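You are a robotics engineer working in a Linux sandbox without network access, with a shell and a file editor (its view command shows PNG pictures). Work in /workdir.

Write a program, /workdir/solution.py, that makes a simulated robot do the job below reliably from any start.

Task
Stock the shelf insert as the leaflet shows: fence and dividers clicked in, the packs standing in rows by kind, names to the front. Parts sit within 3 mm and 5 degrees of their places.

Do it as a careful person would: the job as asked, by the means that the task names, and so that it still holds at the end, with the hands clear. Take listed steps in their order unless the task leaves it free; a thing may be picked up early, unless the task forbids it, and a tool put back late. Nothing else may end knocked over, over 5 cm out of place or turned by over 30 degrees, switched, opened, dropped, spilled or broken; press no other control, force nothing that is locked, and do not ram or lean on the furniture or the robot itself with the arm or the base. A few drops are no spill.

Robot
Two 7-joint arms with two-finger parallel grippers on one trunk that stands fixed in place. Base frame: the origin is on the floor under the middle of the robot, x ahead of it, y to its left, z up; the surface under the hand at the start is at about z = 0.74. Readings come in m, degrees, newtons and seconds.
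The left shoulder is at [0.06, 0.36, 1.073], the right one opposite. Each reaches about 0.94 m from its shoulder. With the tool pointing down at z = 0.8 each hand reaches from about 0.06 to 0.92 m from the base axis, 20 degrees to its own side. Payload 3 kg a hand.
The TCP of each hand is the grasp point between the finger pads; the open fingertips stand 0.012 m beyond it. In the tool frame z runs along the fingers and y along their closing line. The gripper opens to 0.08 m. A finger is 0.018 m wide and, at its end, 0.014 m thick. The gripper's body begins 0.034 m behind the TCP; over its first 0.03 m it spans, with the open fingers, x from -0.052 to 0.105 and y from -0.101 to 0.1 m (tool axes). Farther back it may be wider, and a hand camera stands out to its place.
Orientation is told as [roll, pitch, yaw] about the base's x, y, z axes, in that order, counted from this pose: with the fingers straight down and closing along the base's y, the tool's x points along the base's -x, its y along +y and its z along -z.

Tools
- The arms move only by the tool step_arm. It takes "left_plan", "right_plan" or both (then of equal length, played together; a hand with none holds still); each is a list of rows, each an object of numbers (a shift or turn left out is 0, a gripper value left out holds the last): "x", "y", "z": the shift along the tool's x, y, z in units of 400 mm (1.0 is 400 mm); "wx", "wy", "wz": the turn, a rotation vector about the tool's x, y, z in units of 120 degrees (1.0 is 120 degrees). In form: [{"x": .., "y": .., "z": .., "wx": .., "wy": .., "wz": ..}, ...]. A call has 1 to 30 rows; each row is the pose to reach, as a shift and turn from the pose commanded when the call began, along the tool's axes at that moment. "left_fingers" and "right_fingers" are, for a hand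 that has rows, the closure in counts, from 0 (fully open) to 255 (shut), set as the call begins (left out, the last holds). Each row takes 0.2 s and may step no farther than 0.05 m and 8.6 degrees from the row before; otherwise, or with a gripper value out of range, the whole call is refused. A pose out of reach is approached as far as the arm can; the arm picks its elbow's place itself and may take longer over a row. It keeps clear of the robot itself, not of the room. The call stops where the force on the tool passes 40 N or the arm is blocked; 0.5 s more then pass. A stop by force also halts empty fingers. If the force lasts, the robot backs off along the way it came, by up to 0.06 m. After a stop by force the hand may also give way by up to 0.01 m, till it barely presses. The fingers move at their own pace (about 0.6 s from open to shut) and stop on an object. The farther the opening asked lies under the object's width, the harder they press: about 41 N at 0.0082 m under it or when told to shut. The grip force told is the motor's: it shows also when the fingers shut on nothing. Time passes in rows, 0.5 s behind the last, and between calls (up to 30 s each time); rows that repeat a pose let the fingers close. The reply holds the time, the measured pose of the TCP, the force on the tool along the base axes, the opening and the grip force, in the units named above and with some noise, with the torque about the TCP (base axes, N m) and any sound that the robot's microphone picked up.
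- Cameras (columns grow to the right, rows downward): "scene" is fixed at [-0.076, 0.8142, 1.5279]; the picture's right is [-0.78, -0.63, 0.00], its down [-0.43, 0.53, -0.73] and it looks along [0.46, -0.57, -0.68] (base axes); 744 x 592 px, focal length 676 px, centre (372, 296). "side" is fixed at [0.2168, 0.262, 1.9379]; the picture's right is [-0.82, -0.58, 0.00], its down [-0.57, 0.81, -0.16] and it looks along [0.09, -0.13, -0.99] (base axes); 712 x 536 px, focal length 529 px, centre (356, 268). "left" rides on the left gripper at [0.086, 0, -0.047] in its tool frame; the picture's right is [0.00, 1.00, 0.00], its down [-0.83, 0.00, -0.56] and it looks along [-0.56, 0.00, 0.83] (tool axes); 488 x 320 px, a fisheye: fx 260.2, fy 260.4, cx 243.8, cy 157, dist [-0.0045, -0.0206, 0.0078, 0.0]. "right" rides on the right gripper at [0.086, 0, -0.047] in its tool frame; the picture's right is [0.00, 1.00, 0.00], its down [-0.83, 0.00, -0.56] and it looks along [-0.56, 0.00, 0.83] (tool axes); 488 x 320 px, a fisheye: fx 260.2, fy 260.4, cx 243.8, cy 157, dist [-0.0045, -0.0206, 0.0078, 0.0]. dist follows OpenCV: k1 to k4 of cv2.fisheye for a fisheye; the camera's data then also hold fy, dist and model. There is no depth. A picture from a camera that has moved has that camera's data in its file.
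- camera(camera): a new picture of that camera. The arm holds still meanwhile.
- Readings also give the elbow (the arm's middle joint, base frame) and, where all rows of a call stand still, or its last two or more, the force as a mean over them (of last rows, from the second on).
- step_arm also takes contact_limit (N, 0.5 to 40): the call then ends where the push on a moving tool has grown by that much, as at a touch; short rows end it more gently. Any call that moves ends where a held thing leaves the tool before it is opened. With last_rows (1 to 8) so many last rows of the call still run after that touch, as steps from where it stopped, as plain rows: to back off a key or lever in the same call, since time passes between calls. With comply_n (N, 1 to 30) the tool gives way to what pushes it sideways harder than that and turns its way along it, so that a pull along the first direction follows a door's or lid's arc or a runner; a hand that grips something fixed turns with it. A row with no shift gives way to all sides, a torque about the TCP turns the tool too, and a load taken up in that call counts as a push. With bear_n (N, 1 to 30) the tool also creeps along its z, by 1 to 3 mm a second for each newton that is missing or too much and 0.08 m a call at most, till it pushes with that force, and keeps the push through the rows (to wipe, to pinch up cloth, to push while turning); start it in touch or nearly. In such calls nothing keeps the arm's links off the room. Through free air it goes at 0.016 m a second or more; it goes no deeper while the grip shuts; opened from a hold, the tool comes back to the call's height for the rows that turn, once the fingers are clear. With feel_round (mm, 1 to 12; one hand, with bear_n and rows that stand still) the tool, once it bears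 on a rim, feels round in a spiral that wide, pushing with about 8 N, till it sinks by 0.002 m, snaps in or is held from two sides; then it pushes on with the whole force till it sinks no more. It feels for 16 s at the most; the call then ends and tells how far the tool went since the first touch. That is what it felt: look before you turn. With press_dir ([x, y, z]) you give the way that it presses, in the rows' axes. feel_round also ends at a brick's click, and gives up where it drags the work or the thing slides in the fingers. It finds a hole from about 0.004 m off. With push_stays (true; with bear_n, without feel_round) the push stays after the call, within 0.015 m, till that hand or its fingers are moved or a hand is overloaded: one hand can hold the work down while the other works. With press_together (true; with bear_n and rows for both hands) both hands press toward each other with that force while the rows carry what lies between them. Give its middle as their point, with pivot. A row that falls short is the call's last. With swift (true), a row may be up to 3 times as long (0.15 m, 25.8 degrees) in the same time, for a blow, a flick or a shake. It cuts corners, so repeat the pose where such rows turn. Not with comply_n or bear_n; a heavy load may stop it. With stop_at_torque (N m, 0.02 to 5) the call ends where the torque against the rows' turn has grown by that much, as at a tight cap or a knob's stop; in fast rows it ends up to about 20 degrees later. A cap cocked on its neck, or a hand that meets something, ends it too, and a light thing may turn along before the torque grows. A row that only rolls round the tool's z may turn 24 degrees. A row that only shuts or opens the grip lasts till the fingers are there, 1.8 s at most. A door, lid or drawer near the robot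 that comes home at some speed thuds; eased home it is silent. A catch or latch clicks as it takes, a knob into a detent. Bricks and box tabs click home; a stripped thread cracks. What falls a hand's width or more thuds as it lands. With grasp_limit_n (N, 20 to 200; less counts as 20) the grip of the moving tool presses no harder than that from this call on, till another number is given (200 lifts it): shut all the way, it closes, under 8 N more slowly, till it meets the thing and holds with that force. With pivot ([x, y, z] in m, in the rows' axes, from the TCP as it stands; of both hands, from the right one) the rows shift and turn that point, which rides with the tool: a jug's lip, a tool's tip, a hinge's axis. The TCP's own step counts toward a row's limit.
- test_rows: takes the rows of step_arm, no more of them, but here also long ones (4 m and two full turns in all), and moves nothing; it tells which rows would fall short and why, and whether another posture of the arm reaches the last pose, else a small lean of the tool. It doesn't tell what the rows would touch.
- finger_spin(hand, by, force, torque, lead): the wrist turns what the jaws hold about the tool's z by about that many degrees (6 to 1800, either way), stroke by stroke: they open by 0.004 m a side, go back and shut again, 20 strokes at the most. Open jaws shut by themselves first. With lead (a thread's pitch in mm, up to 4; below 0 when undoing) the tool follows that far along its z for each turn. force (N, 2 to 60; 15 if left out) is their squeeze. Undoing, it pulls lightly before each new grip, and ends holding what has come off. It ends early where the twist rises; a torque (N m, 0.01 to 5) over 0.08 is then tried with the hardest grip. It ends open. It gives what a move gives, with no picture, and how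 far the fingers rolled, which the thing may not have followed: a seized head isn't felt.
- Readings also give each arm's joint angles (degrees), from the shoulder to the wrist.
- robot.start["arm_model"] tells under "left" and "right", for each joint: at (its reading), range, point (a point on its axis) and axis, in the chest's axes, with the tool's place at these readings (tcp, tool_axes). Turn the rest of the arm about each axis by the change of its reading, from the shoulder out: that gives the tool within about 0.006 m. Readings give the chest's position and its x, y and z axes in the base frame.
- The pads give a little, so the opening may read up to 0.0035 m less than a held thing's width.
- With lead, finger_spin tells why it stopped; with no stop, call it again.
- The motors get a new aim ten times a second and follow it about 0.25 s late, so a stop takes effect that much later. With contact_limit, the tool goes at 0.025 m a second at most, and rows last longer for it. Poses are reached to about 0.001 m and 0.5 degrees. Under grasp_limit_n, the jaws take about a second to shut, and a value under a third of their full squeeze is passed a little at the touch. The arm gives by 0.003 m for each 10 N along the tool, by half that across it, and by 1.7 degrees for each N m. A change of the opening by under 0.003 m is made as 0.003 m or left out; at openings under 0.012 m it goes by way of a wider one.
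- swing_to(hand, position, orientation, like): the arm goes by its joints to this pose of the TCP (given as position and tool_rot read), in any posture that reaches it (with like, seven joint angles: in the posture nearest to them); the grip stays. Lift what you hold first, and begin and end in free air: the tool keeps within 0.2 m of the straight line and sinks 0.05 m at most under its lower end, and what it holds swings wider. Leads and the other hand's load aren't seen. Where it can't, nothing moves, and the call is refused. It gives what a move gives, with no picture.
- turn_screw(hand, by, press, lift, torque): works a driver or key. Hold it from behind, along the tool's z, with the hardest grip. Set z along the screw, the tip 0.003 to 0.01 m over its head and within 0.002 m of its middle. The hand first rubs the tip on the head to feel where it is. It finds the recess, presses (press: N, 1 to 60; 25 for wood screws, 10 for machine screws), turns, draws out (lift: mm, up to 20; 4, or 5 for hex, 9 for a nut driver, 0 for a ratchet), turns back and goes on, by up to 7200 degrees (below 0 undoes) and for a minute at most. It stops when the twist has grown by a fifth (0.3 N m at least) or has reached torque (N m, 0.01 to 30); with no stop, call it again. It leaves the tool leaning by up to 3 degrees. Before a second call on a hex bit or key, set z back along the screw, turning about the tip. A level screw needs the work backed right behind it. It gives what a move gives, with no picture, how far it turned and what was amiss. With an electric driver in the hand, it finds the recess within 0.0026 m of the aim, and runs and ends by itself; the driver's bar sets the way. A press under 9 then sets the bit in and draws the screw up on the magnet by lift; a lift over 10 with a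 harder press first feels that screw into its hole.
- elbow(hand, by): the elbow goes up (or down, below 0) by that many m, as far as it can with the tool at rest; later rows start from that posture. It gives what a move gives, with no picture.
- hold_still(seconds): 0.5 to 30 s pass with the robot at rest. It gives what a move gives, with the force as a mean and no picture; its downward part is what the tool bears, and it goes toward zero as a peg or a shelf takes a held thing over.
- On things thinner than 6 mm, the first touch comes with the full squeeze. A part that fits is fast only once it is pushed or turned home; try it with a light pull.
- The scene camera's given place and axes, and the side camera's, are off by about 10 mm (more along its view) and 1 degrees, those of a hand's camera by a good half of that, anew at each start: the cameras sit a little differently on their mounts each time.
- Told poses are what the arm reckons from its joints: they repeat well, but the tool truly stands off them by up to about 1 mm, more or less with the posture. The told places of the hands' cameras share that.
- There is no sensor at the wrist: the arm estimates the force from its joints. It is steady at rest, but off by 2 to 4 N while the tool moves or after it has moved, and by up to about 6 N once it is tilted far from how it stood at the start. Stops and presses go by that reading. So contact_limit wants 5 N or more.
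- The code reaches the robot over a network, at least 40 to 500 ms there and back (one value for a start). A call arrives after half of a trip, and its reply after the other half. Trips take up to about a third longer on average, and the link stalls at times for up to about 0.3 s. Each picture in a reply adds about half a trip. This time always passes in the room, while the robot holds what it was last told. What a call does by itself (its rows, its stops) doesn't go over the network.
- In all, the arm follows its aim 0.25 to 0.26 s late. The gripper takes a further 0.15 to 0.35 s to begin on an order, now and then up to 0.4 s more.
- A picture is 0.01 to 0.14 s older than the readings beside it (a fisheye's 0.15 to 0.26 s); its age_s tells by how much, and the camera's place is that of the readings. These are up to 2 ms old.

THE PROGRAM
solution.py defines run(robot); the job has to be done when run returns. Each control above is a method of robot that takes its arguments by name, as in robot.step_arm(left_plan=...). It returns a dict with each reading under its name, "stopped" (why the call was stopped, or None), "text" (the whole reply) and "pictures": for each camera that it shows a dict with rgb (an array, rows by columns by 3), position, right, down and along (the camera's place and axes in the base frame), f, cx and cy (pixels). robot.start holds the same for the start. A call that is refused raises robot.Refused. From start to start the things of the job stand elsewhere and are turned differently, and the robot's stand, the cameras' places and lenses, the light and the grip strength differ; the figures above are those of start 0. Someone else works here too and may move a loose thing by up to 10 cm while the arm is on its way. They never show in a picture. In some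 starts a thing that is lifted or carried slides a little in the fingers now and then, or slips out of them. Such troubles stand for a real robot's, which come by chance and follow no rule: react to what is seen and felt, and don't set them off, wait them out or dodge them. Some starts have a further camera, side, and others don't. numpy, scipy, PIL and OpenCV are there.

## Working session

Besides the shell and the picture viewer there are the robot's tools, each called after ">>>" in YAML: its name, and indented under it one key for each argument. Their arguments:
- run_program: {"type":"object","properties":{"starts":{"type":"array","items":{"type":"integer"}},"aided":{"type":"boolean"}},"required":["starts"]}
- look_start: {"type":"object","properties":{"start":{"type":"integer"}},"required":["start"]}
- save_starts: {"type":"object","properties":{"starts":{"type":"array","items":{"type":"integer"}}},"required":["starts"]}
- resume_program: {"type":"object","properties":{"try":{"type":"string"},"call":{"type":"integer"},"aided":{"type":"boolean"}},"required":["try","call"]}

Start 0 reads:
time: 0.0
left_position: [0.5166, 0.296, 1.052]
left_tool_rot: [-0.1, 0.0, 0.1]
left_force: [0.0, 0.0, 0.0]
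left_moment: [0.0, 0.0, 0.0]
left_width: 0.0799
left_gripper_force: 0.1
left_joint angles: [3.2, -13.6, 4.6, 136.6, 1.4, 56.9, 7.0]
left_elbow: [0.0649, 0.3531, 1.399]
right_position: [0.49, -0.183, 1.0337]
right_tool_rot: [0.0, 0.0, 0.0]
right_force: [0.0, 0.0, 0.0]
right_moment: [0.0, 0.0, 0.0]
right_width: 0.0799
right_gripper_force: 0.0
right_joint angles: [15.9, -11.6, 6.4, 137.4, 1.6, 54.1, 21.2]
right_elbow: [0.0739, -0.3472, 1.3989]
chest position: [0.0001, -0.0001, 1.0729]
chest axes: [[1.0, -0.0002, 0.0], [0.0002, 1.0, 0.0], [0.0, 0.0, 1.0]]
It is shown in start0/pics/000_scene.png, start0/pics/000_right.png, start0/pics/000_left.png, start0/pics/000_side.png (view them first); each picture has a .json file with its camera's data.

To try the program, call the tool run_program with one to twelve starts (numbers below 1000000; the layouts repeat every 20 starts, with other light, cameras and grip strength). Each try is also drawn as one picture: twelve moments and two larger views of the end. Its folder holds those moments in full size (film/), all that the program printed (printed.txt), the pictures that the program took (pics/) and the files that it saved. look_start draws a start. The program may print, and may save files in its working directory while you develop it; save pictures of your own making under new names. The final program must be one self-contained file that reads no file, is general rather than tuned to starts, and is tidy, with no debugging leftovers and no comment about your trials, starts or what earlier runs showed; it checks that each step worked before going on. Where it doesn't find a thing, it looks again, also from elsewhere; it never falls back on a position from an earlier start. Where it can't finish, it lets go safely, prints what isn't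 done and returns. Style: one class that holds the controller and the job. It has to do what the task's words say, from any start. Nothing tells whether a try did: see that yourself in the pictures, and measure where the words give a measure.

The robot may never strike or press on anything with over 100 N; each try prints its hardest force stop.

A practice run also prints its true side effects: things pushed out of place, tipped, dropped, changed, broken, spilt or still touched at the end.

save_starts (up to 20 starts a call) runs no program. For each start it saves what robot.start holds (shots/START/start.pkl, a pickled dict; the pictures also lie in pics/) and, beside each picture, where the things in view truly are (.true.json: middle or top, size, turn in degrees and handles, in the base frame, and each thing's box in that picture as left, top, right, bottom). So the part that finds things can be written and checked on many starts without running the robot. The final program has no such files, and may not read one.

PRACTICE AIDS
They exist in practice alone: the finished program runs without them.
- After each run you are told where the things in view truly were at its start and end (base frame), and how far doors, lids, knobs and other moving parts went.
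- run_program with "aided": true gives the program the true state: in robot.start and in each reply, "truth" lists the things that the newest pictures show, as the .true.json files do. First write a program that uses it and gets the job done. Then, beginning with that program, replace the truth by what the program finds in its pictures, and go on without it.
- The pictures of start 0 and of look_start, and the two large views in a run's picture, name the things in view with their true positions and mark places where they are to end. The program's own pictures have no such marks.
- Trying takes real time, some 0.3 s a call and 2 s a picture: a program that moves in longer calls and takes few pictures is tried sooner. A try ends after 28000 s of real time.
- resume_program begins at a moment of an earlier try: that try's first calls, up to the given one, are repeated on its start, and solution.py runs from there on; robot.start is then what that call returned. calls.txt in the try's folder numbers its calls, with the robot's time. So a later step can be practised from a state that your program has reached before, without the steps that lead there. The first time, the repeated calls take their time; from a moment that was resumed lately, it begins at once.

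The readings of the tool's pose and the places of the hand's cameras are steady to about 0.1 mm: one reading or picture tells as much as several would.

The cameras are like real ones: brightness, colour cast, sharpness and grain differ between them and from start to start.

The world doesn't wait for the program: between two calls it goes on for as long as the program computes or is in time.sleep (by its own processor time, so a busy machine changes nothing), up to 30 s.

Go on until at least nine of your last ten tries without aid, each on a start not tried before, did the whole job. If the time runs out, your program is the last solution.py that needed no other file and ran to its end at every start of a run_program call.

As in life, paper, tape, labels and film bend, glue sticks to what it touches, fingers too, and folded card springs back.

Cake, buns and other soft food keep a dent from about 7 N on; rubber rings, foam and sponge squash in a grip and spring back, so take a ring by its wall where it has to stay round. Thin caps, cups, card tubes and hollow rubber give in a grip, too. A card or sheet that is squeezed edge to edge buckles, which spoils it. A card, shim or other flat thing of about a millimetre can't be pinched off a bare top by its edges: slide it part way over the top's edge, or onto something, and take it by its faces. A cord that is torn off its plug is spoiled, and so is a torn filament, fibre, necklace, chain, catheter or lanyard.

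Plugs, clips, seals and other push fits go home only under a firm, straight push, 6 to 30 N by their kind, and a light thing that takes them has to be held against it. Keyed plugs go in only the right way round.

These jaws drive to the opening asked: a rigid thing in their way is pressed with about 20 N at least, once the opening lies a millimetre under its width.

```bash
cd /workdir; ls -laR . | head -60; for f in start0/pics/*.json; do echo $f; cat $f; echo; done; nproc; free -g; python3 -V
```

```text
.:
total 16
drwxr-xr-x  4 agent agent 4096 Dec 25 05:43 .
drwxr-xr-x 22 root  root  4096 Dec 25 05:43 ..
drwxr-xr-x  2 agent agent 4096 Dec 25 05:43 pics
drwxr-xr-x  3 agent agent 4096 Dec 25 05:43 start0

./pics:
total 8
drwxr-xr-x 2 agent agent 4096 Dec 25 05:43 .
drwxr-xr-x 4 agent agent 4096 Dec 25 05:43 ..

./start0:
total 12
drwxr-xr-x 3 agent agent 4096 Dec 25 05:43 .
drwxr-xr-x 4 agent agent 4096 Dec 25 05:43 ..
drwxr-xr-x 2 agent agent 4096 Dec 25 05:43 pics

./start0/pics:
total 1660
drwxr-xr-x 2 agent agent   4096 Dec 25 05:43 .
drwxr-xr-x 3 agent agent   4096 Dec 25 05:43 ..
-rw-r--r-- 1 agent agent    269 Jan  1  1970 000_left.json
-rw-r--r-- 1 agent agent 265859 Jan  1  1970 000_left.png
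-rw-r--r-- 1 agent agent    272 Jan  1  1970 000_right.json
-rw-r--r-- 1 agent agent 250590 Jan  1  1970 000_right.png
-rw-r--r-- 1 agent agent    199 Jan  1  1970 000_scene.json
-rw-r--r-- 1 agent agent 659597 Jan  1  1970 000_scene.png
-rw-r--r-- 1 agent agent    197 Jan  1  1970 000_side.json
-rw-r--r-- 1 agent agent 490335 Jan  1  1970 000_side.png
start0/pics/000_left.json
{"position": [0.4306, 0.296, 1.1001], "right": [-0.0014, 1.0, -0.0014], "down": [0.8274, 0.002, 0.5616], "along": [0.5616, -0.0004, -0.8274], "f": 260.2, "cx": 243.8, "cy": 157.0, "fy": 260.4, "dist": [-0.0045, -0.0206, 0.0078, 0.0], "model": "fisheye", "age_s": 0.182}
start0/pics/000_right.json
{"position": [0.4037, -0.1835, 1.0806], "right": [0.0004, 1.0, -0.0001], "down": [0.8272, -0.0004, 0.5619], "along": [0.5619, -0.0003, -0.8272], "f": 260.2, "cx": 243.8, "cy": 157.0, "fy": 260.4, "dist": [-0.0045, -0.0206, 0.0078, 0.0], "model": "fisheye", "age_s": 0.168}
start0/pics/000_scene.json
{"position": [-0.076, 0.8142, 1.5279], "right": [-0.7779, -0.6284, 0.0], "down": [-0.4296, 0.5318, -0.7298], "along": [0.4587, -0.5677, -0.6836], "f": 676.0, "cx": 372.0, "cy": 296.0, "age_s": 0.097}
start0/pics/000_side.json
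{"position": [0.2168, 0.262, 1.9379], "right": [-0.818, -0.5752, 0.0], "down": [-0.5678, 0.8074, -0.1602], "along": [0.0922, -0.1311, -0.9871], "f": 528.7, "cx": 356.0, "cy": 268.0, "age_s": 0.089}
2
               total        used        free      shared  buff/cache   available
Mem:               3           0           3           0           0           3
Swap:              0           0           0
Python 3.13.15
```

View /workdir/start0/pics/000_scene.png

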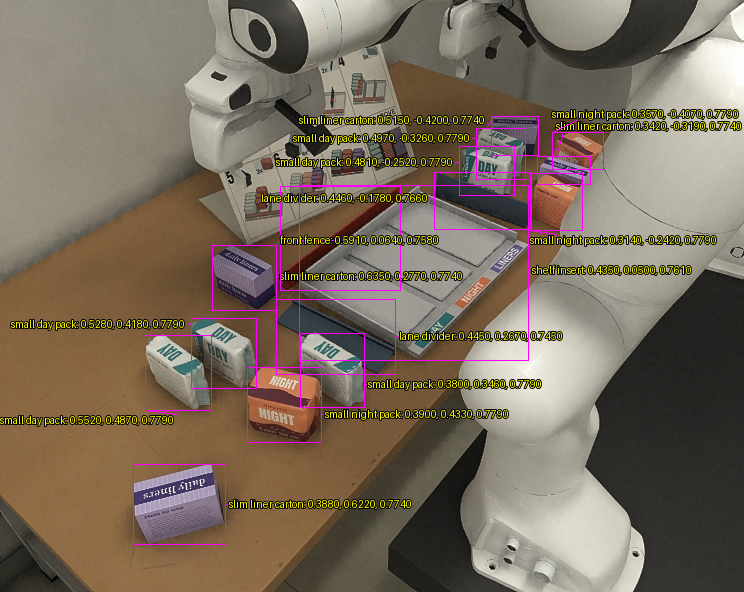

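View /workdir/start0/pics/000_right.png

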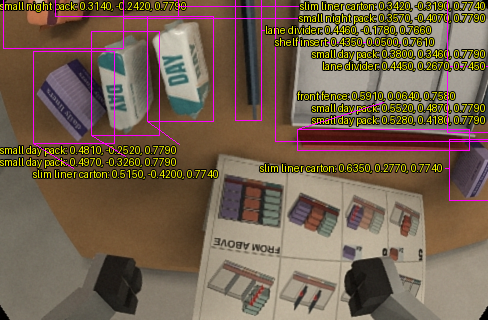

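View /workdir/start0/pics/000_left.png

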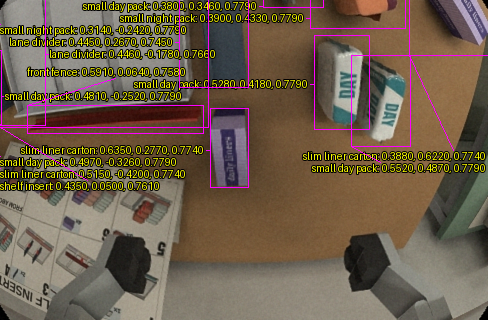

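View /workdir/start0/pics/000_side.png

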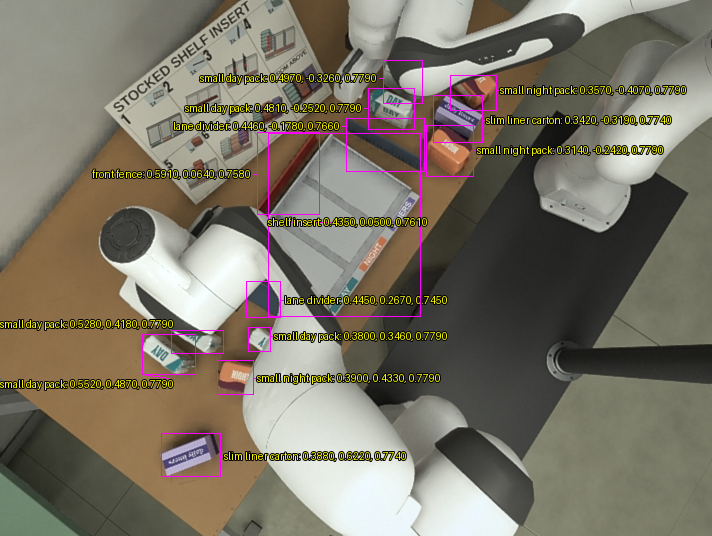

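>>> save_starts:
  starts: [0,1,2,3,4,5,6,7,8,9,10,11,12,13,14,15,16,17,18,19]

```text
shots/0: start.pkl, pics/000_scene.true.json, pics/000_right.true.json, pics/000_left.true.json, pics/000_side.true.json
shots/1: start.pkl, pics/000_scene.true.json, pics/000_right.true.json, pics/000_left.true.json, pics/000_side.true.json
shots/2: start.pkl, pics/000_scene.true.json, pics/000_right.true.json, pics/000_left.true.json, pics/000_side.true.json
shots/3: start.pkl, pics/000_scene.true.json, pics/000_right.true.json, pics/000_left.true.json, pics/000_side.true.json
shots/4: start.pkl, pics/000_scene.true.json, pics/000_right.true.json, pics/000_left.true.json, pics/000_side.true.json
shots/5: start.pkl, pics/000_scene.true.json, pics/000_right.true.json, pics/000_left.true.json, pics/000_side.true.json
shots/6: start.pkl, pics/000_scene.true.json, pics/000_right.true.json, pics/000_left.true.json, pics/000_side.true.json
shots/7: start.pkl, pics/000_scene.true.json, pics/000_right.true.json, pics/000_left.true.json, pics/000_side.true.json
shots/8: start.pkl, pics/000_scene.true.json, pics/000_right.true.json, pics/000_left.true.json, pics/000_side.true.json
shots/9: start.pkl, pics/000_scene.true.json, pics/000_right.true.json, pics/000_left.true.json, pics/000_side.true.json
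shots/10: start.pkl, pics/000_scene.true.json, pics/000_right.true.json, pics/000_left.true.json, pics/000_side.true.json
shots/11: start.pkl, pics/000_scene.true.json, pics/000_right.true.json, pics/000_left.true.json, pics/000_side.true.json
shots/12: start.pkl, pics/000_scene.true.json, pics/000_right.true.json, pics/000_left.true.json, pics/000_side.true.json
shots/13: start.pkl, pics/000_scene.true.json, pics/000_right.true.json, pics/000_left.true.json, pics/000_side.true.json
shots/14: start.pkl, pics/000_scene.true.json, pics/000_right.true.json, pics/000_left.true.json, pics/000_side.true.json
shots/15: start.pkl, pics/000_scene.true.json, pics/000_right.true.json, pics/000_left.true.json, pics/000_side.true.json
shots/16: start.pkl, pics/000_scene.true.json, pics/000_right.true.json, pics/000_left.true.json, pics/000_side.true.json
shots/17: start.pkl, pics/000_scene.true.json, pics/000_right.true.json, pics/000_left.true.json, pics/000_side.true.json
shots/18: start.pkl, pics/000_scene.true.json, pics/000_right.true.json, pics/000_left.true.json, pics/000_side.true.json
shots/19: start.pkl, pics/000_scene.true.json, pics/000_right.true.json, pics/000_left.true.json, pics/000_side.true.json
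```

```bash
cd /workdir; ls -la shots/0 shots/0/pics; cat shots/0/pics/000_scene.true.json; python3 -c "
import pickle
d=pickle.load(open('shots/0/start.pkl','rb'))
for k,v in d.items():
    if k=='pictures':
        for c,p in v.items(): print(c,{a:(b if a!='rgb' else b.shape) for a,b in p.items()})
    else: print(k,':',v)
"; pip list 2>/dev/null
```

```text
shots/0:
total 3344
drwxr-xr-x  3 agent agent    4096 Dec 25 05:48 .
drwxr-xr-x 22 agent agent    4096 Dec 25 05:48 ..
drwxr-xr-x  2 agent agent    4096 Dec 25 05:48 pics
-rw-r--r--  1 agent agent 3408375 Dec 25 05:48 start.pkl

shots/0/pics:
total 1636
drwxr-xr-x 2 agent agent   4096 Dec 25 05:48 .
drwxr-xr-x 3 agent agent   4096 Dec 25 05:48 ..
-rw-r--r-- 1 agent agent    269 Jan  1  1970 000_left.json
-rw-r--r-- 1 agent agent 254263 Jan  1  1970 000_left.png
-rw-r--r-- 1 agent agent   2767 Jan  1  1970 000_left.true.json
-rw-r--r-- 1 agent agent    272 Jan  1  1970 000_right.json
-rw-r--r-- 1 agent agent 233331 Jan  1  1970 000_right.png
-rw-r--r-- 1 agent agent   2769 Jan  1  1970 000_right.true.json
-rw-r--r-- 1 agent agent    199 Jan  1  1970 000_scene.json
-rw-r--r-- 1 agent agent 656879 Jan  1  1970 000_scene.png
-rw-r--r-- 1 agent agent   2840 Jan  1  1970 000_scene.true.json
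-rw-r--r-- 1 agent agent    197 Jan  1  1970 000_side.json
-rw-r--r-- 1 agent agent 482020 Jan  1  1970 000_side.png
-rw-r--r-- 1 agent agent   2778 Jan  1  1970 000_side.true.json
{"time_s": 0.0, "things": [{"name": "small day pack", "centre": [0.38, 0.346, 0.779], "size": [0.097, 0.035, 0.079], "yaw": 0.0, "tilt": 0, "foot_top_z": [0.74, 0.819], "box": [300, 333, 364, 407]}, {"name": "slim liner carton", "centre": [0.635, 0.277, 0.774], "size": [0.094, 0.045, 0.068], "yaw": -178.0, "tilt": 0, "foot_top_z": [0.74, 0.808], "box": [212, 245, 276, 310]}, {"name": "small night pack", "centre": [0.39, 0.433, 0.779], "size": [0.095, 0.057, 0.079], "yaw": -158.0, "tilt": 0, "foot_top_z": [0.74, 0.819], "box": [247, 367, 321, 442]}, {"name": "small day pack", "centre": [0.528, 0.418, 0.779], "size": [0.097, 0.035, 0.079], "yaw": -176.0, "tilt": 0, "foot_top_z": [0.74, 0.819], "box": [191, 318, 256, 388]}, {"name": "slim liner carton", "centre": [0.388, 0.622, 0.774], "size": [0.094, 0.045, 0.068], "yaw": 56.0, "tilt": 0, "foot_top_z": [0.74, 0.808], "box": [133, 464, 225, 544]}, {"name": "small day pack", "centre": [0.552, 0.487, 0.779], "size": [0.097, 0.035, 0.079], "yaw": -1.0, "tilt": 0, "foot_top_z": [0.74, 0.819], "box": [145, 335, 211, 410]}, {"name": "small night pack", "centre": [0.314, -0.242, 0.779], "size": [0.095, 0.057, 0.079], "yaw": -3.0, "tilt": 0, "foot_top_z": [0.74, 0.819], "box": [530, 173, 582, 230]}, {"name": "small day pack", "centre": [0.481, -0.252, 0.779], "size": [0.097, 0.035, 0.079], "yaw": -170.0, "tilt": 0, "foot_top_z": [0.74, 0.819], "box": [459, 146, 514, 195]}, {"name": "slim liner carton", "centre": [0.342, -0.319, 0.774], "size": [0.094, 0.045, 0.068], "yaw": -176.0, "tilt": 0, "foot_top_z": [0.74, 0.808], "box": [537, 156, 590, 184]}, {"name":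 "small day pack", "centre": [0.497, -0.326, 0.779], "size": [0.097, 0.035, 0.079], "yaw": -1.0, "tilt": 0, "foot_top_z": [0.74, 0.819], "box": [476, 128, 525, 179]}, {"name": "small night pack", "centre": [0.357, -0.407, 0.779], "size": [0.095, 0.057, 0.079], "yaw": 164.0, "tilt": 0, "foot_top_z": [0.74, 0.819], "box": [552, 132, 603, 169]}, {"name": "slim liner carton", "centre": [0.515, -0.42, 0.774], "size": [0.094, 0.045, 0.068], "yaw": -146.0, "tilt": 0, "foot_top_z": [0.74, 0.808], "box": [491, 116, 538, 155]}, {"name": "front fence", "centre": [0.591, 0.064, 0.758], "size": [0.336, 0.016, 0.036], "yaw": -90.0, "tilt": 0, "foot_top_z": [0.74, 0.776], "box": [280, 186, 400, 290]}, {"name": "lane divider", "centre": [0.445, 0.267, 0.745], "size": [0.016, 0.201, 0.052], "yaw": 94.0, "tilt": 97, "foot_top_z": [0.734, 0.757], "box": [276, 299, 395, 374]}, {"name": "lane divider", "centre": [0.446, -0.178, 0.766], "size": [0.016, 0.201, 0.052], "yaw": -86.0, "tilt": 0, "foot_top_z": [0.74, 0.792], "box": [434, 172, 531, 229]}, {"name": "shelf insert", "centre": [0.435, 0.05, 0.761], "size": [0.346, 0.249, 0.042], "yaw": -90.0, "tilt": 0, "foot_top_z": [0.74, 0.782], "box": [299, 185, 528, 360]}]}stopped : None
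text : time: 0.0
left_position: [0.5166, 0.296, 1.052]
left_tool_rot: [-0.1, 0.0, 0.1]
left_force: [0.0, 0.0, 0.0]
left_moment: [0.0, 0.0, 0.0]
left_width: 0.0799
left_gripper_force: 0.1
left_joint angles: [3.2, -13.6, 4.6, 136.6, 1.4, 56.9, 7.0]
left_elbow: [0.0649, 0.3531, 1.399]
right_position: [0.49, -0.183, 1.0337]
right_tool_rot: [0.0, 0.0, 0.0]
right_force: [0.0, 0.0, 0.0]
right_moment: [0.0, 0.0, 0.0]
right_width: 0.0799
right_gripper_force: 0.0
right_joint angles: [15.9, -11.6, 6.4, 137.4, 1.6, 54.1, 21.2]
right_elbow: [0.0739, -0.3472, 1.3989]
chest position: [0.0001, -0.0001, 1.0729]
chest axes: [[1.0, -0.0002, 0.0], [0.0002, 1.0, 0.0], [0.0, 0.0, 1.0]]
time : 0.0
left_position : [0.5166, 0.296, 1.052]
left_tool_rot : [-0.1, 0.0, 0.1]
left_force : [0.0, 0.0, 0.0]
left_moment : [0.0, 0.0, 0.0]
left_width : 0.0799
left_gripper_force : 0.1
left_joint angles : [3.2, -13.6, 4.6, 136.6, 1.4, 56.9, 7.0]
left_elbow : [0.0649, 0.3531, 1.399]
right_position : [0.49, -0.183, 1.0337]
right_tool_rot : [0.0, 0.0, 0.0]
right_force : [0.0, 0.0, 0.0]
right_moment : [0.0, 0.0, 0.0]
right_width : 0.0799
right_gripper_force : 0.0
right_joint angles : [15.9, -11.6, 6.4, 137.4, 1.6, 54.1, 21.2]
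right_elbow : [0.0739, -0.3472, 1.3989]
chest position : [0.0001, -0.0001, 1.0729]
chest axes : [[1.0, -0.0002, 0.0], [0.0002, 1.0, 0.0], [0.0, 0.0, 1.0]]
scene {'position': array([-0.076 ,  0.8142,  1.5279]), 'right': array([-0.7779, -0.6284,  0.    ]), 'down': array([-0.4296,  0.5318, -0.7298]), 'along': array([ 0.4587, -0.5677, -0.6836]), 'f': 676.0, 'cx': 372.0, 'cy': 296.0, 'age_s': 0.097, 'rgb': (592, 744, 3)}
right {'position': array([ 0.4037, -0.1835,  1.0806]), 'right': array([ 4.e-04,  1.e+00, -1.e-04]), 'down': array([ 8.272e-01, -4.000e-04,  5.619e-01]), 'along': array([ 5.619e-01, -3.000e-04, -8.272e-01]), 'f': 260.2, 'cx': 243.8, 'cy': 157.0, 'fy': 260.4, 'dist': array([-0.0045, -0.0206,  0.0078,  0.    ]), 'model': 'fisheye', 'age_s': 0.168, 'rgb': (320, 488, 3)}
left {'position': array([0.4306, 0.296 , 1.1001]), 'right': array([-0.0014,  1.    , -0.0014]), 'down': array([0.8274, 0.002 , 0.5616]), 'along': array([ 5.616e-01, -4.000e-04, -8.274e-01]), 'f': 260.2, 'cx': 243.8, 'cy': 157.0, 'fy': 260.4, 'dist': array([-0.0045, -0.0206,  0.0078,  0.    ]), 'model': 'fisheye', 'age_s': 0.182, 'rgb': (320, 488, 3)}
side {'position': array([0.2168, 0.262 , 1.9379]), 'right': array([-0.818 , -0.5752,  0.    ]), 'down': array([-0.5678,  0.8074, -0.1602]), 'along': array([ 0.0922, -0.1311, -0.9871]), 'f': 528.7, 'cx': 356.0, 'cy': 268.0, 'age_s': 0.089, 'rgb': (536, 712, 3)}
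arm_model : {'left': {'at': [3.15, -13.57, 4.63, 136.63, 1.38, 56.91, 7.0], 'range': [[-164.0, 164.0], [-99.0, 99.0], [-164.0, 164.0], [6.0, 174.0], [-164.0, 164.0], [-33.0, 179.0], [-209.0, 119.0]], 'point': [[0.06, 0.36, 0.0], [0.06, 0.36, 0.0], [-0.014, 0.3641, 0.3072], [0.0654, 0.353, 0.3265], [0.4292, 0.3069, 0.1859], [0.4292, 0.3069, 0.1859], [0.5165, 0.2962, 0.0789]], 'axis': [[0.0, 0.0, -1.0], [0.055, 0.9985, 0.0], [0.2343, -0.0129, -0.9721], [0.1331, 0.9909, 0.0189], [-0.8316, 0.1013, 0.5461], [0.1201, 0.9928, -0.0012], [0.0004, 0.0012, 1.0]], 'slides': [False, False, False, False, False, False, False], 'tcp': [0.5165, 0.296, -0.0211], 'tool_axes': [[-1.0, -0.0019, 0.0004], [-0.0019, 1.0, -0.0012], [-0.0004, -0.0012, -1.0]]}, 'right': {'at': [15.88, -11.59, 6.35, 137.44, 1.59, 54.11, 21.17], 'range': [[-164.0, 164.0], [-99.0, 99.0], [-164.0, 164.0], [6.0, 174.0], [-164.0, 164.0], [-33.0, 179.0], [-209.0, 119.0]], 'point': [[0.06, -0.36, 0.0], [0.06, -0.36, 0.0], [-0.0011, -0.3774, 0.3096], [0.0737, -0.3466, 0.326], [0.408, -0.2147, 0.1676], [0.408, -0.2147, 0.1676], [0.49, -0.1829, 0.0606]], 'axis': [[0.0, 0.0, 1.0], [-0.2736, 0.9619, 0.0], [-0.1933, -0.055, 0.9796], [-0.3762, 0.9263, -0.0222], [0.7553, 0.2926, -0.5865], [-0.3612, 0.9325, 0.0002], [-0.0004, 0.0, -1.0]], 'slides': [False, False, False, False, False, False, False], 'tcp': [0.49, -0.1829, -0.0394], 'tool_axes': [[-1.0, 0.0, 0.0004], [0.0, 1.0, 0.0], [-0.0004, 0.0, -1.0]]}}
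```

>>> look_start:
  start: 1

```text
time: 0.0
left_position: [0.5438, 0.2196, 1.0366]
left_tool_rot: [0.2, -0.1, -0.3]
left_force: [0.0, 0.0, 0.0]
left_moment: [0.0, 0.0, 0.0]
left_width: 0.0802
left_gripper_force: 0.1
left_joint angles: [10.5, -5.3, 5.6, 130.1, 0.4, 55.1, 15.6]
left_elbow: [0.11, 0.342, 1.395]
right_position: [0.5756, -0.2345, 1.0457]
right_tool_rot: [0.0, 0.0, 0.0]
right_force: [0.0, 0.0, 0.0]
right_moment: [0.0, 0.0, 0.0]
right_width: 0.0802
right_gripper_force: 0.0
right_joint angles: [9.3, -1.3, 4.4, 124.0, 0.1, 57.3, 13.6]
right_elbow: [0.1332, -0.342, 1.3911]
chest position: [-0.0001, -0.0, 1.0732]
chest axes: [[1.0, -0.0002, 0.0], [0.0002, 1.0, 0.0], [0.0, 0.0, 1.0]]
pictures: runs/002_start1/pics/000_scene.png, runs/002_start1/pics/000_right.png, runs/002_start1/pics/000_left.png, runs/002_start1/pics/000_side.png
```

View /workdir/runs/002_start1/pics/000_scene.png

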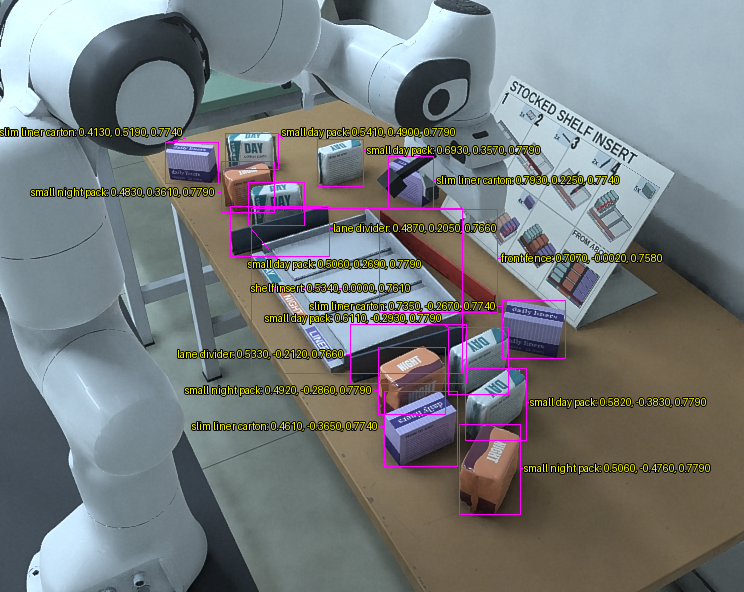

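```bash
cd /workdir; mkdir -p v; cat > mont.py <<'E'
import sys,cv2,numpy as np
def mont(files,out,cols,scale=1.0,labels=None):
    ims=[cv2.imread(f) if isinstance(f,str) else f for f in files]
    ims=[cv2.resize(i,None,fx=scale,fy=scale,interpolation=cv2.INTER_CUBIC if scale>1 else cv2.INTER_AREA) for i in ims]
    h=max(i.shape[0] for i in ims); w=max(i.shape[1] for i in ims)
    rows=(len(ims)+cols-1)//cols
    M=np.zeros((rows*h,cols*w,3),np.uint8)
    for k,i in enumerate(ims):
        r,c=divmod(k,cols); M[r*h:r*h+i.shape[0],c*w:c*w+i.shape[1]]=i
        if labels: cv2.putText(M,str(labels[k]),(c*w+4,r*h+16),cv2.FONT_HERSHEY_SIMPLEX,0.5,(0,255,255),1)
    cv2.imwrite(out,M)
if __name__=='__main__':
    mont(sys.argv[4:],sys.argv[1],int(sys.argv[2]),float(sys.argv[3]),[f.split('/')[-1] for f in sys.argv[4:]])
E
python3 -c "
from mont import *
mont([f'shots/{s}/pics/000_scene.png' for s in range(2,8)],'v/a.png',3,0.85,list(range(2,8)))
mont([f'shots/{s}/pics/000_scene.png' for s in range(8,20)],'v/b.png',4,0.65,list(range(8,20)))
"
```

```text
(no output)
```

View /workdir/v/a.png

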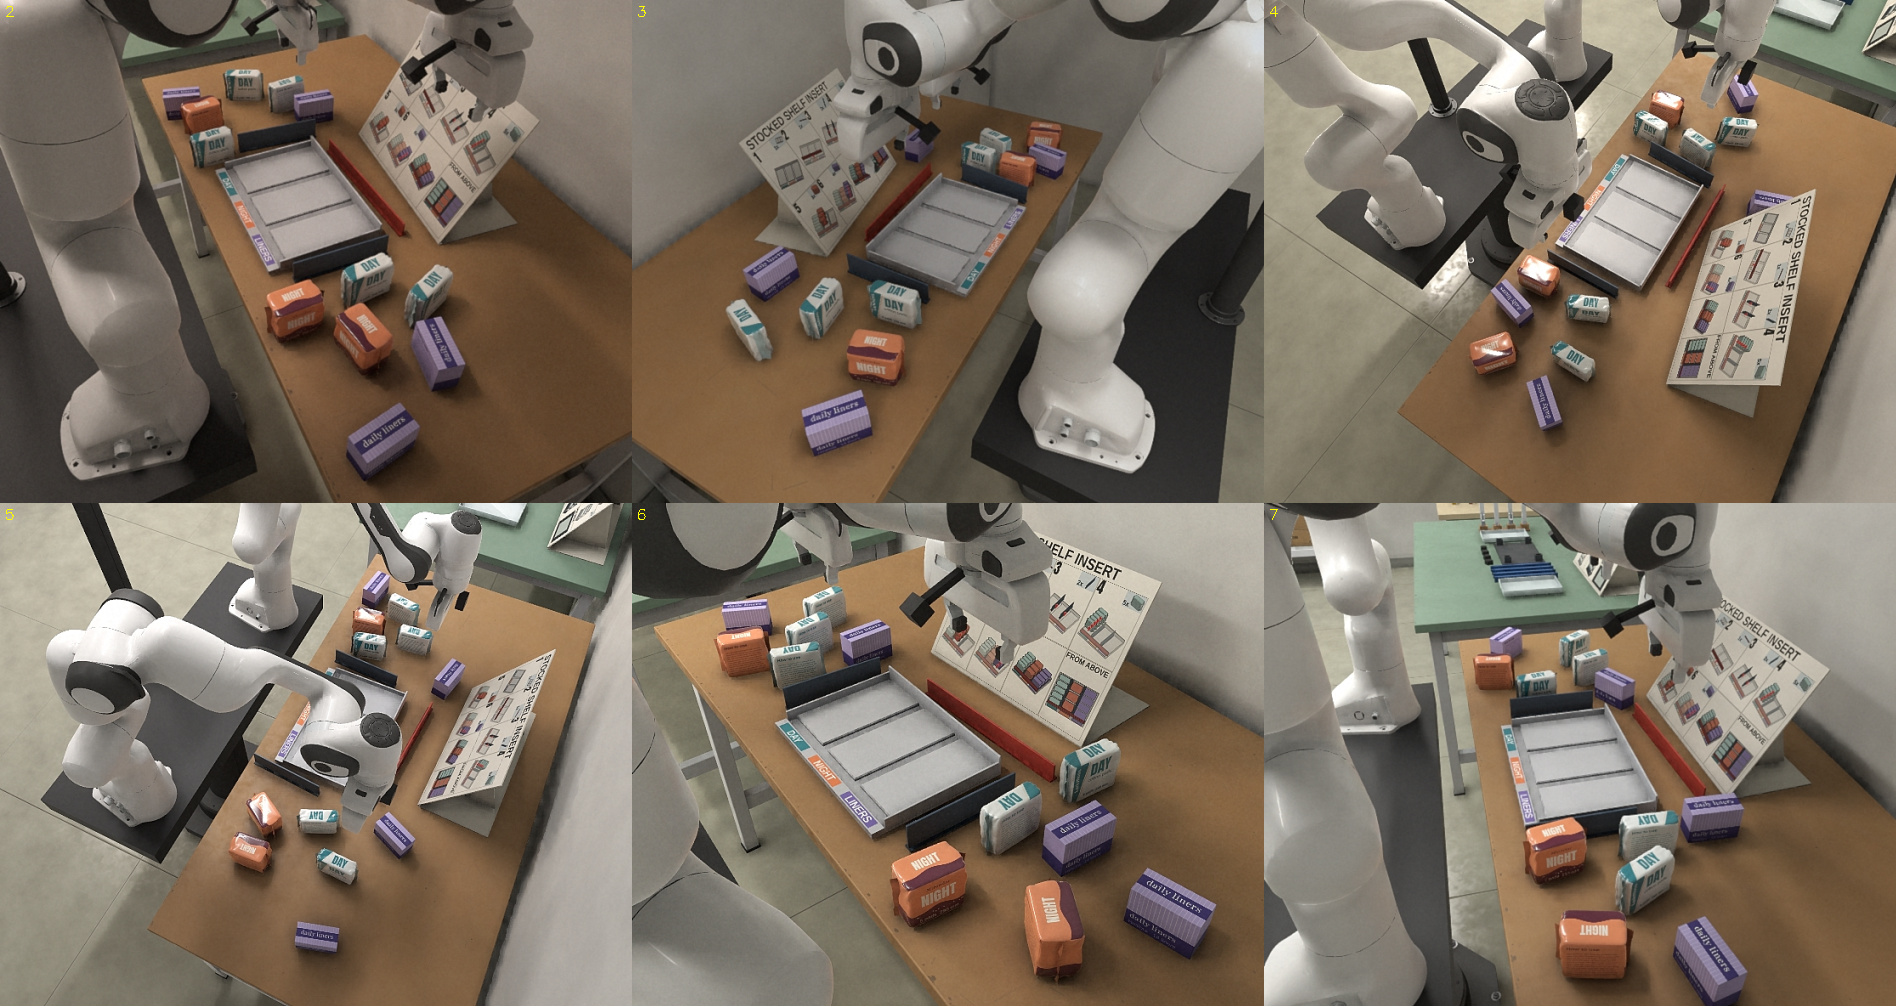

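View /workdir/v/b.png

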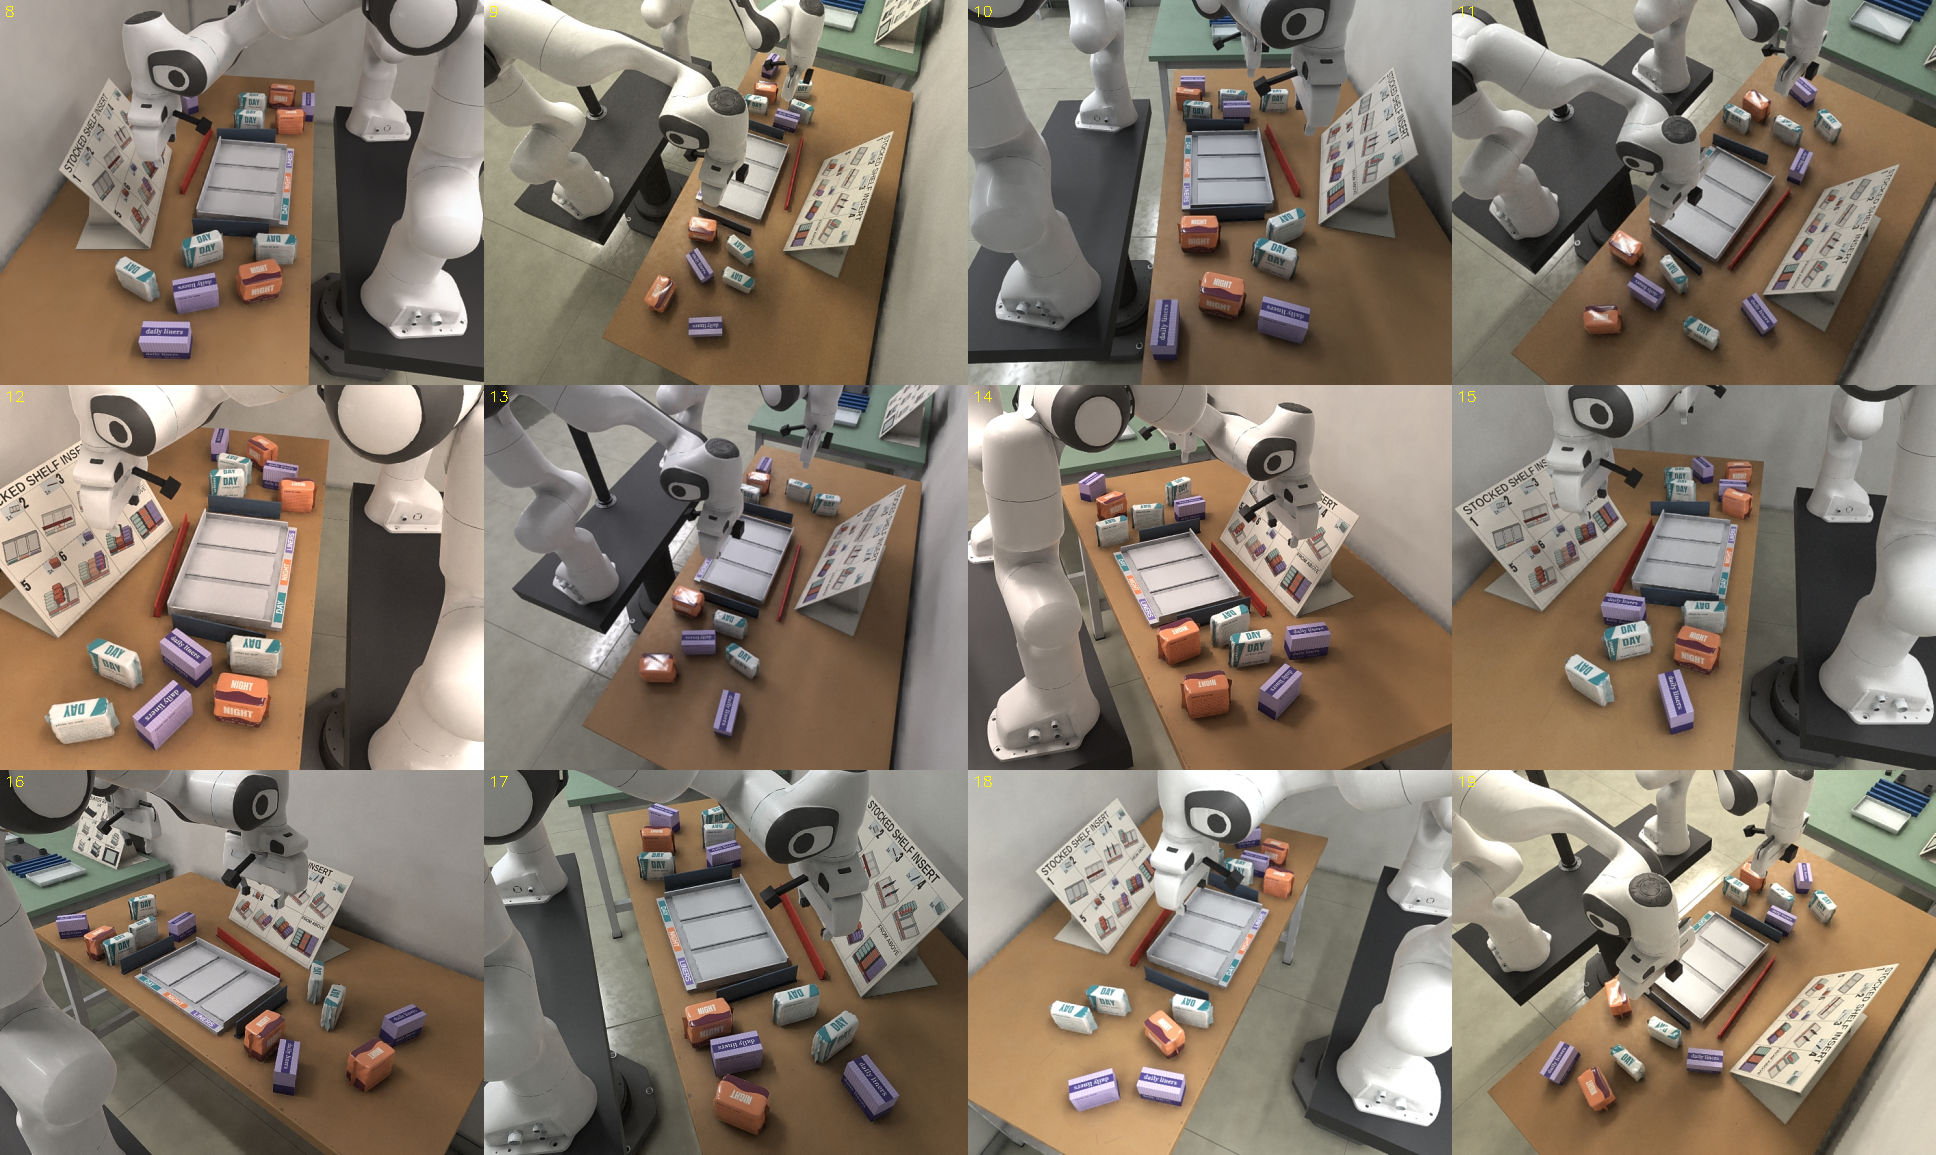

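```bash
cd /workdir; python3 tab.py | grep -A6 "===== 10"; python3 tab.py | grep -v " 0 \[0.74" | grep -v ===; python3 tab.py | grep leaflet
cat > base.py <<'E'
import numpy as np, cv2, pickle
from scipy.spatial.transform import Rotation as Rot
R0=np.diag([-1.,1.,-1.])
def rpy(r,p,y): return Rot.from_euler('xyz',[r,p,y],degrees=True).as_matrix()@R0
class B:
    def __init__(s,robot):
        s.r=robot; s.last=robot.start; s.cmd={}
        for h in('left','right'): s.cmd[h]=s.pose(h)
    def pose(s,h):
        return np.array(s.last[h+'_position']),rpy(*s.last[h+'_tool_rot'])
    def rows(s,h,way,step=0.045,ang=8.0):
        p0,Ra=s.cmd[h]; out=[]; p,R=p0,Ra
        for q,Q in way:
            q=np.array(q,float); w=Rot.from_matrix(R.T@Q).as_rotvec()
            n=max(1,int(np.ceil(max(np.linalg.norm(q-p)/step,np.degrees(np.linalg.norm(w))/ang))))
            for i in range(1,n+1):
                out.append((p+(q-p)*i/n,R@Rot.from_rotvec(w*i/n).as_matrix()))
            p,R=q,Q
        return out
    def enc(s,h,poses):
        p0,Ra=s.cmd[h]; out=[]
        for p,R in poses:
            d=Ra.T@(p-p0)/0.4; w=np.degrees(Rot.from_matrix(Ra.T@R).as_rotvec())/120
            out.append(dict(zip(('x','y','z','wx','wy','wz'),map(float,[*d,*w]))))
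        return out
    def go(s,h,way,fingers=None,step=0.045,ang=8.0,hold=0,**kw):
        poses=s.rows(h,way,step,ang); poses+= [poses[-1]]*hold
        while poses:
            n=min(len(poses),18) if len(poses)>30 or np.degrees(np.linalg.norm(Rot.from_matrix(s.cmd[h][1].T@poses[-1][1]).as_rotvec()))>150 else len(poses)
            part,poses=poses[:n],poses[n:]
            a={h+'_plan':s.enc(h,part)}
            if fingers is not None: a[h+'_fingers']=int(fingers)
            s.last=s.r.step_arm(**a,**kw)
            if s.last['stopped']:
                print('STOP',s.last['stopped']); s.cmd[h]=s.pose(h); return False
            s.cmd[h]=part[-1]
        return True
    def cam(s,c):
        s.last=s.r.camera(camera=c); return s.last['pictures'][c]
CP=np.array([0.086,0,-0.047])
def view(target,dist,tilt,yaw=0):
    "tool pose whose camera looks at target; tilt = degrees forward of straight down"
    R=rpy(0,-(tilt-34.18),yaw); al=R@np.array([-0.5617,0,0.8273])
    return np.array(target)-al*dist-R@CP,R
E
cat > ex1.py <<'E'
def run(robot):
    b=B(robot)
    for t in robot.start['truth']: print(t)
    L=np.array([0.791,-0.002,0.873]); yaw=-18
    u=np.array([-np.sin(np.radians(yaw)),np.cos(np.radians(yaw)),0])
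    up=np.array([0.5*np.cos(np.radians(yaw)),0.5*np.sin(np.radians(yaw)),0.86])
    b.go('right',[([0.4,-0.45,1.1],rpy(0,0,0))])
    print(b.last['text']); print(b.last.keys(), b.last['pictures'].keys())
    b.go('left',[([0.5,0.1,1.05],rpy(0,0,0))])
    c=L-np.array([0.015,0,0])
    b.go('left',[view(c,0.30,60,yaw)]); b.cam('left'); print(b.last['text'])
    for dv,ks in((0.04,(0.14,0.05,-0.05,-0.14)),(-0.075,(-0.14,-0.05,0.05,0.14))):
        for k in ks:
            b.go('left',[view(c+u*k+up*dv,0.17,60,yaw)]); b.cam('left')
    print(b.last['text'])
    b.go('left',[([0.5,0.1,1.05],rpy(0,0,0))])
    I=np.array([0.434,-0.05,0.75])
    b.go('left',[view(I,0.33,10)]); b.cam('left')
    for dx in(-0.09,0.09):
        for dy in (0.13,0,-0.13):
            b.go('left',[view(I+[dx,dy,0],0.19,25)]); b.cam('left')
    print(b.last['text'])
E
cat base.py ex1.py > solution.py
```

```text
===== 10 ['scene', 'right', 'left', 'side'] [0.5135, 0.2318, 0.9951] [0.5804, -0.173, 1.0752] [-0.0, -0.0001, 1.0731] [ 0.3725 -0.8152  1.4933]
   front fence [0.616, 0.092, 0.758] [0.336, 0.016, 0.036] -82.0 0 [0.74, 0.776] 
   lane divider [0.413, 0.26, 0.766] [0.016, 0.201, 0.052] -95.0 0 [0.74, 0.792] 
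   lane divider [0.432, -0.155, 0.766] [0.016, 0.201, 0.052] -88.0 0 [0.74, 0.792] 
   shelf insert [0.435, 0.05, 0.761] [0.346, 0.249, 0.042] -90.0 0 [0.74, 0.782] 
   slim liner carton [0.291, -0.474, 0.774] [0.094, 0.045, 0.068] 88.0 0 [0.74, 0.808] 
   slim liner carton [0.335, 0.528, 0.774] [0.094, 0.045, 0.068] 178.0 0 [0.74, 0.808] 
   lane divider [0.445, 0.267, 0.745] [0.016, 0.201, 0.052] 94.0 97 [0.734, 0.757] 
   shelf insert leaflet [0.81, 0.128, 0.873] [0.42, 0.193, 0.265] -92.0 0 [0.74, 1.005] 
   shelf insert leaflet [0.779, 0.1, 0.873] [0.42, 0.193, 0.265] -82.0 0 [0.74, 1.005] 
   shelf insert leaflet [0.791, -0.002, 0.873] [0.42, 0.193, 0.265] -108.0 0 [0.74, 1.005] 
   shelf insert leaflet [0.751, -0.068, 0.873] [0.42, 0.193, 0.265] -87.0 0 [0.74, 1.005] 
   shelf insert leaflet [0.858, 0.068, 0.873] [0.42, 0.193, 0.265] -102.0 0 [0.74, 1.005] 
   shelf insert leaflet [0.85, -0.108, 0.873] [0.42, 0.193, 0.265] -96.0 0 [0.74, 1.005] 
```

>>> run_program:
  starts: [12]
  aided: true

```text
start 12: the program ran to its end; ended at 37 s after 35 calls; force stops 0; side effects: none; picture: runs/003_start12/film.png
truly, at the start (base frame, m): small day pack middle [0.353, 0.223, 0.779], turned 3.0 degrees; slim liner carton middle [0.483, 0.247, 0.774], turned 150.0 degrees; small night pack middle [0.362, 0.322, 0.779], turned 180.0 degrees; small day pack middle [0.61, 0.288, 0.779], turned 167.0 degrees; slim liner carton middle [0.489, 0.371, 0.774], turned 60.0 degrees; small day pack middle [0.62, 0.411, 0.779], turned 21.0 degrees; small night pack middle [0.323, -0.335, 0.779], turned 6.0 degrees; small day pack middle [0.524, -0.353, 0.779], turned -164.0 degrees; slim liner carton middle [0.38, -0.428, 0.774], turned 173.0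 degrees; small day pack middle [0.519, -0.43, 0.779], turned -11.0 degrees; small night pack middle [0.452, -0.536, 0.779], turned 140.0 degrees; slim liner carton middle [0.592, -0.575, 0.774], turned -86.0 degrees; front fence middle [0.594, -0.034, 0.758], turned -86.0 degrees; lane divider middle [0.438, 0.166, 0.766], turned -95.0 degrees; lane divider middle [0.461, -0.273, 0.766], turned -89.0 degrees; shelf insert leaflet middle [0.791, -0.002, 0.873], turned -108.0 degrees
truly, at the end (base frame, m): small day pack middle [0.353, 0.223, 0.779], turned 3.0 degrees; slim liner carton middle [0.483, 0.247, 0.774], turned 150.0 degrees; small night pack middle [0.362, 0.322, 0.779], turned 180.0 degrees; small day pack middle [0.61, 0.288, 0.779], turned 167.0 degrees; slim liner carton middle [0.489, 0.371, 0.774], turned 60.0 degrees; small day pack middle [0.62, 0.411, 0.779], turned 21.0 degrees; small night pack middle [0.323, -0.335, 0.779], turned 6.0 degrees; small day pack middle [0.524, -0.353, 0.779], turned -164.0 degrees; slim liner carton middle [0.38, -0.428, 0.774], turned 173.0 degrees; small day pack middle [0.519, -0.43, 0.779], turned -11.0 degrees; small night pack middle [0.452, -0.536, 0.779], turned 140.0 degrees; slim liner carton middle [0.592, -0.575, 0.774], turned -86.0 degrees; front fence middle [0.594, -0.034, 0.758], turned -86.0 degrees; lane divider middle [0.438, 0.166, 0.766], turned -95.0 degrees; lane divider middle [0.461, -0.273, 0.766], turned -89.0 degrees; shelf insert middle [0.434, -0.05, 0.761], turned -90.0 degrees
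entre': [0.524, -0.353, 0.779], 'size': [0.097, 0.035, 0.079], 'yaw': -164.0, 'tilt': 0, 'foot_top_z': [0.74, 0.819]}
{'name': 'slim liner carton', 'centre': [0.38, -0.428, 0.774], 'size': [0.094, 0.045, 0.068], 'yaw': 173.0, 'tilt': 0, 'foot_top_z': [0.74, 0.808]}
{'name': 'small day pack', 'centre': [0.519, -0.43, 0.779], 'size': [0.097, 0.035, 0.079], 'yaw': -11.0, 'tilt': 0, 'foot_top_z': [0.74, 0.819]}
{'name': 'small night pack', 'centre': [0.452, -0.536, 0.779], 'size': [0.095, 0.057, 0.079], 'yaw': 140.0, 'tilt': 0, 'foot_top_z': [0.74, 0.819]}
{'name': 'slim liner carton', 'centre': [0.592, -0.575, 0.774], 'size': [0.094, 0.045, 0.068], 'yaw': -86.0, 'tilt': 0, 'foot_top_z': [0.74, 0.808]}
{'name': 'front fence', 'centre': [0.594, -0.034, 0.758], 'size': [0.336, 0.016, 0.036], 'yaw': -86.0, 'tilt': 0, 'foot_top_z': [0.74, 0.776]}
{'name': 'lane divider', 'centre': [0.438, 0.166, 0.766], 'size': [0.016, 0.201, 0.052], 'yaw': -95.0, 'tilt': 0, 'foot_top_z': [0.74, 0.792]}
{'name': 'lane divider', 'centre': [0.461, -0.273, 0.766], 'size': [0.016, 0.201, 0.052], 'yaw': -89.0, 'tilt': 0, 'foot_top_z': [0.74, 0.792]}
{'name': 'shelf insert leaflet', 'centre': [0.791, -0.002, 0.873], 'size': [0.42, 0.193, 0.265], 'yaw': -108.0, 'tilt': 0, 'foot_top_z': [0.74, 1.005]}
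time: 1.6
left_position: [0.6178, 0.1134, 1.0039]
left_tool_rot: [0.0, 0.1, 0.0]
left_force: [-0.4, 0.1, -1.2]
left_moment: [0.01, -0.07, -0.02]
left_width: 0.0799
left_gripper_force: 0.0
left_joint angles: [18.8, 14.3, 5.4, 110.0, -1.6, 55.8, 24.9]
left_elbow: [0.2071, 0.3019, 1.3589]
right_position: [0.3995, -0.4492, 1.1]
right_tool_rot: [0.1, -0.3, 0.0]
right_force: [-1.5, 1.8, -2.7]
right_moment: [-0.24, -0.2, -0.12]
right_width: 0.0799
right_gripper_force: 0.0
right_joint angles: [-6.3, -37.4, -7.5, 149.2, -4.7, 67.8, -10.5]
right_elbow: [-0.067, -0.3569, 1.3741]
right joints allow a turn about the tool's z of: [190.0, -250.0]
chest position: [0.0001, 0.0002, 1.0732]
chest axes: [[1.0, -0.0001, -0.0002], [0.0001, 1.0, 0.0], [0.0002, 0.0, 1.0]]
dict_keys(['stopped', 'text', 'time', 'left_position', 'left_tool_rot', 'left_force', 'left_moment', 'left_width', 'left_gripper_force', 'left_joint angles', 'left_elbow', 'right_position', 'right_tool_rot', 'right_force', 'right_moment', 'right_width', 'right_gripper_force', 'right_joint angles', 'right_elbow', "right joints allow a turn about the tool's z of", 'chest position', 'chest axes', 'truth', 'pictures']) dict_keys([])
taken
taken
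taken
```

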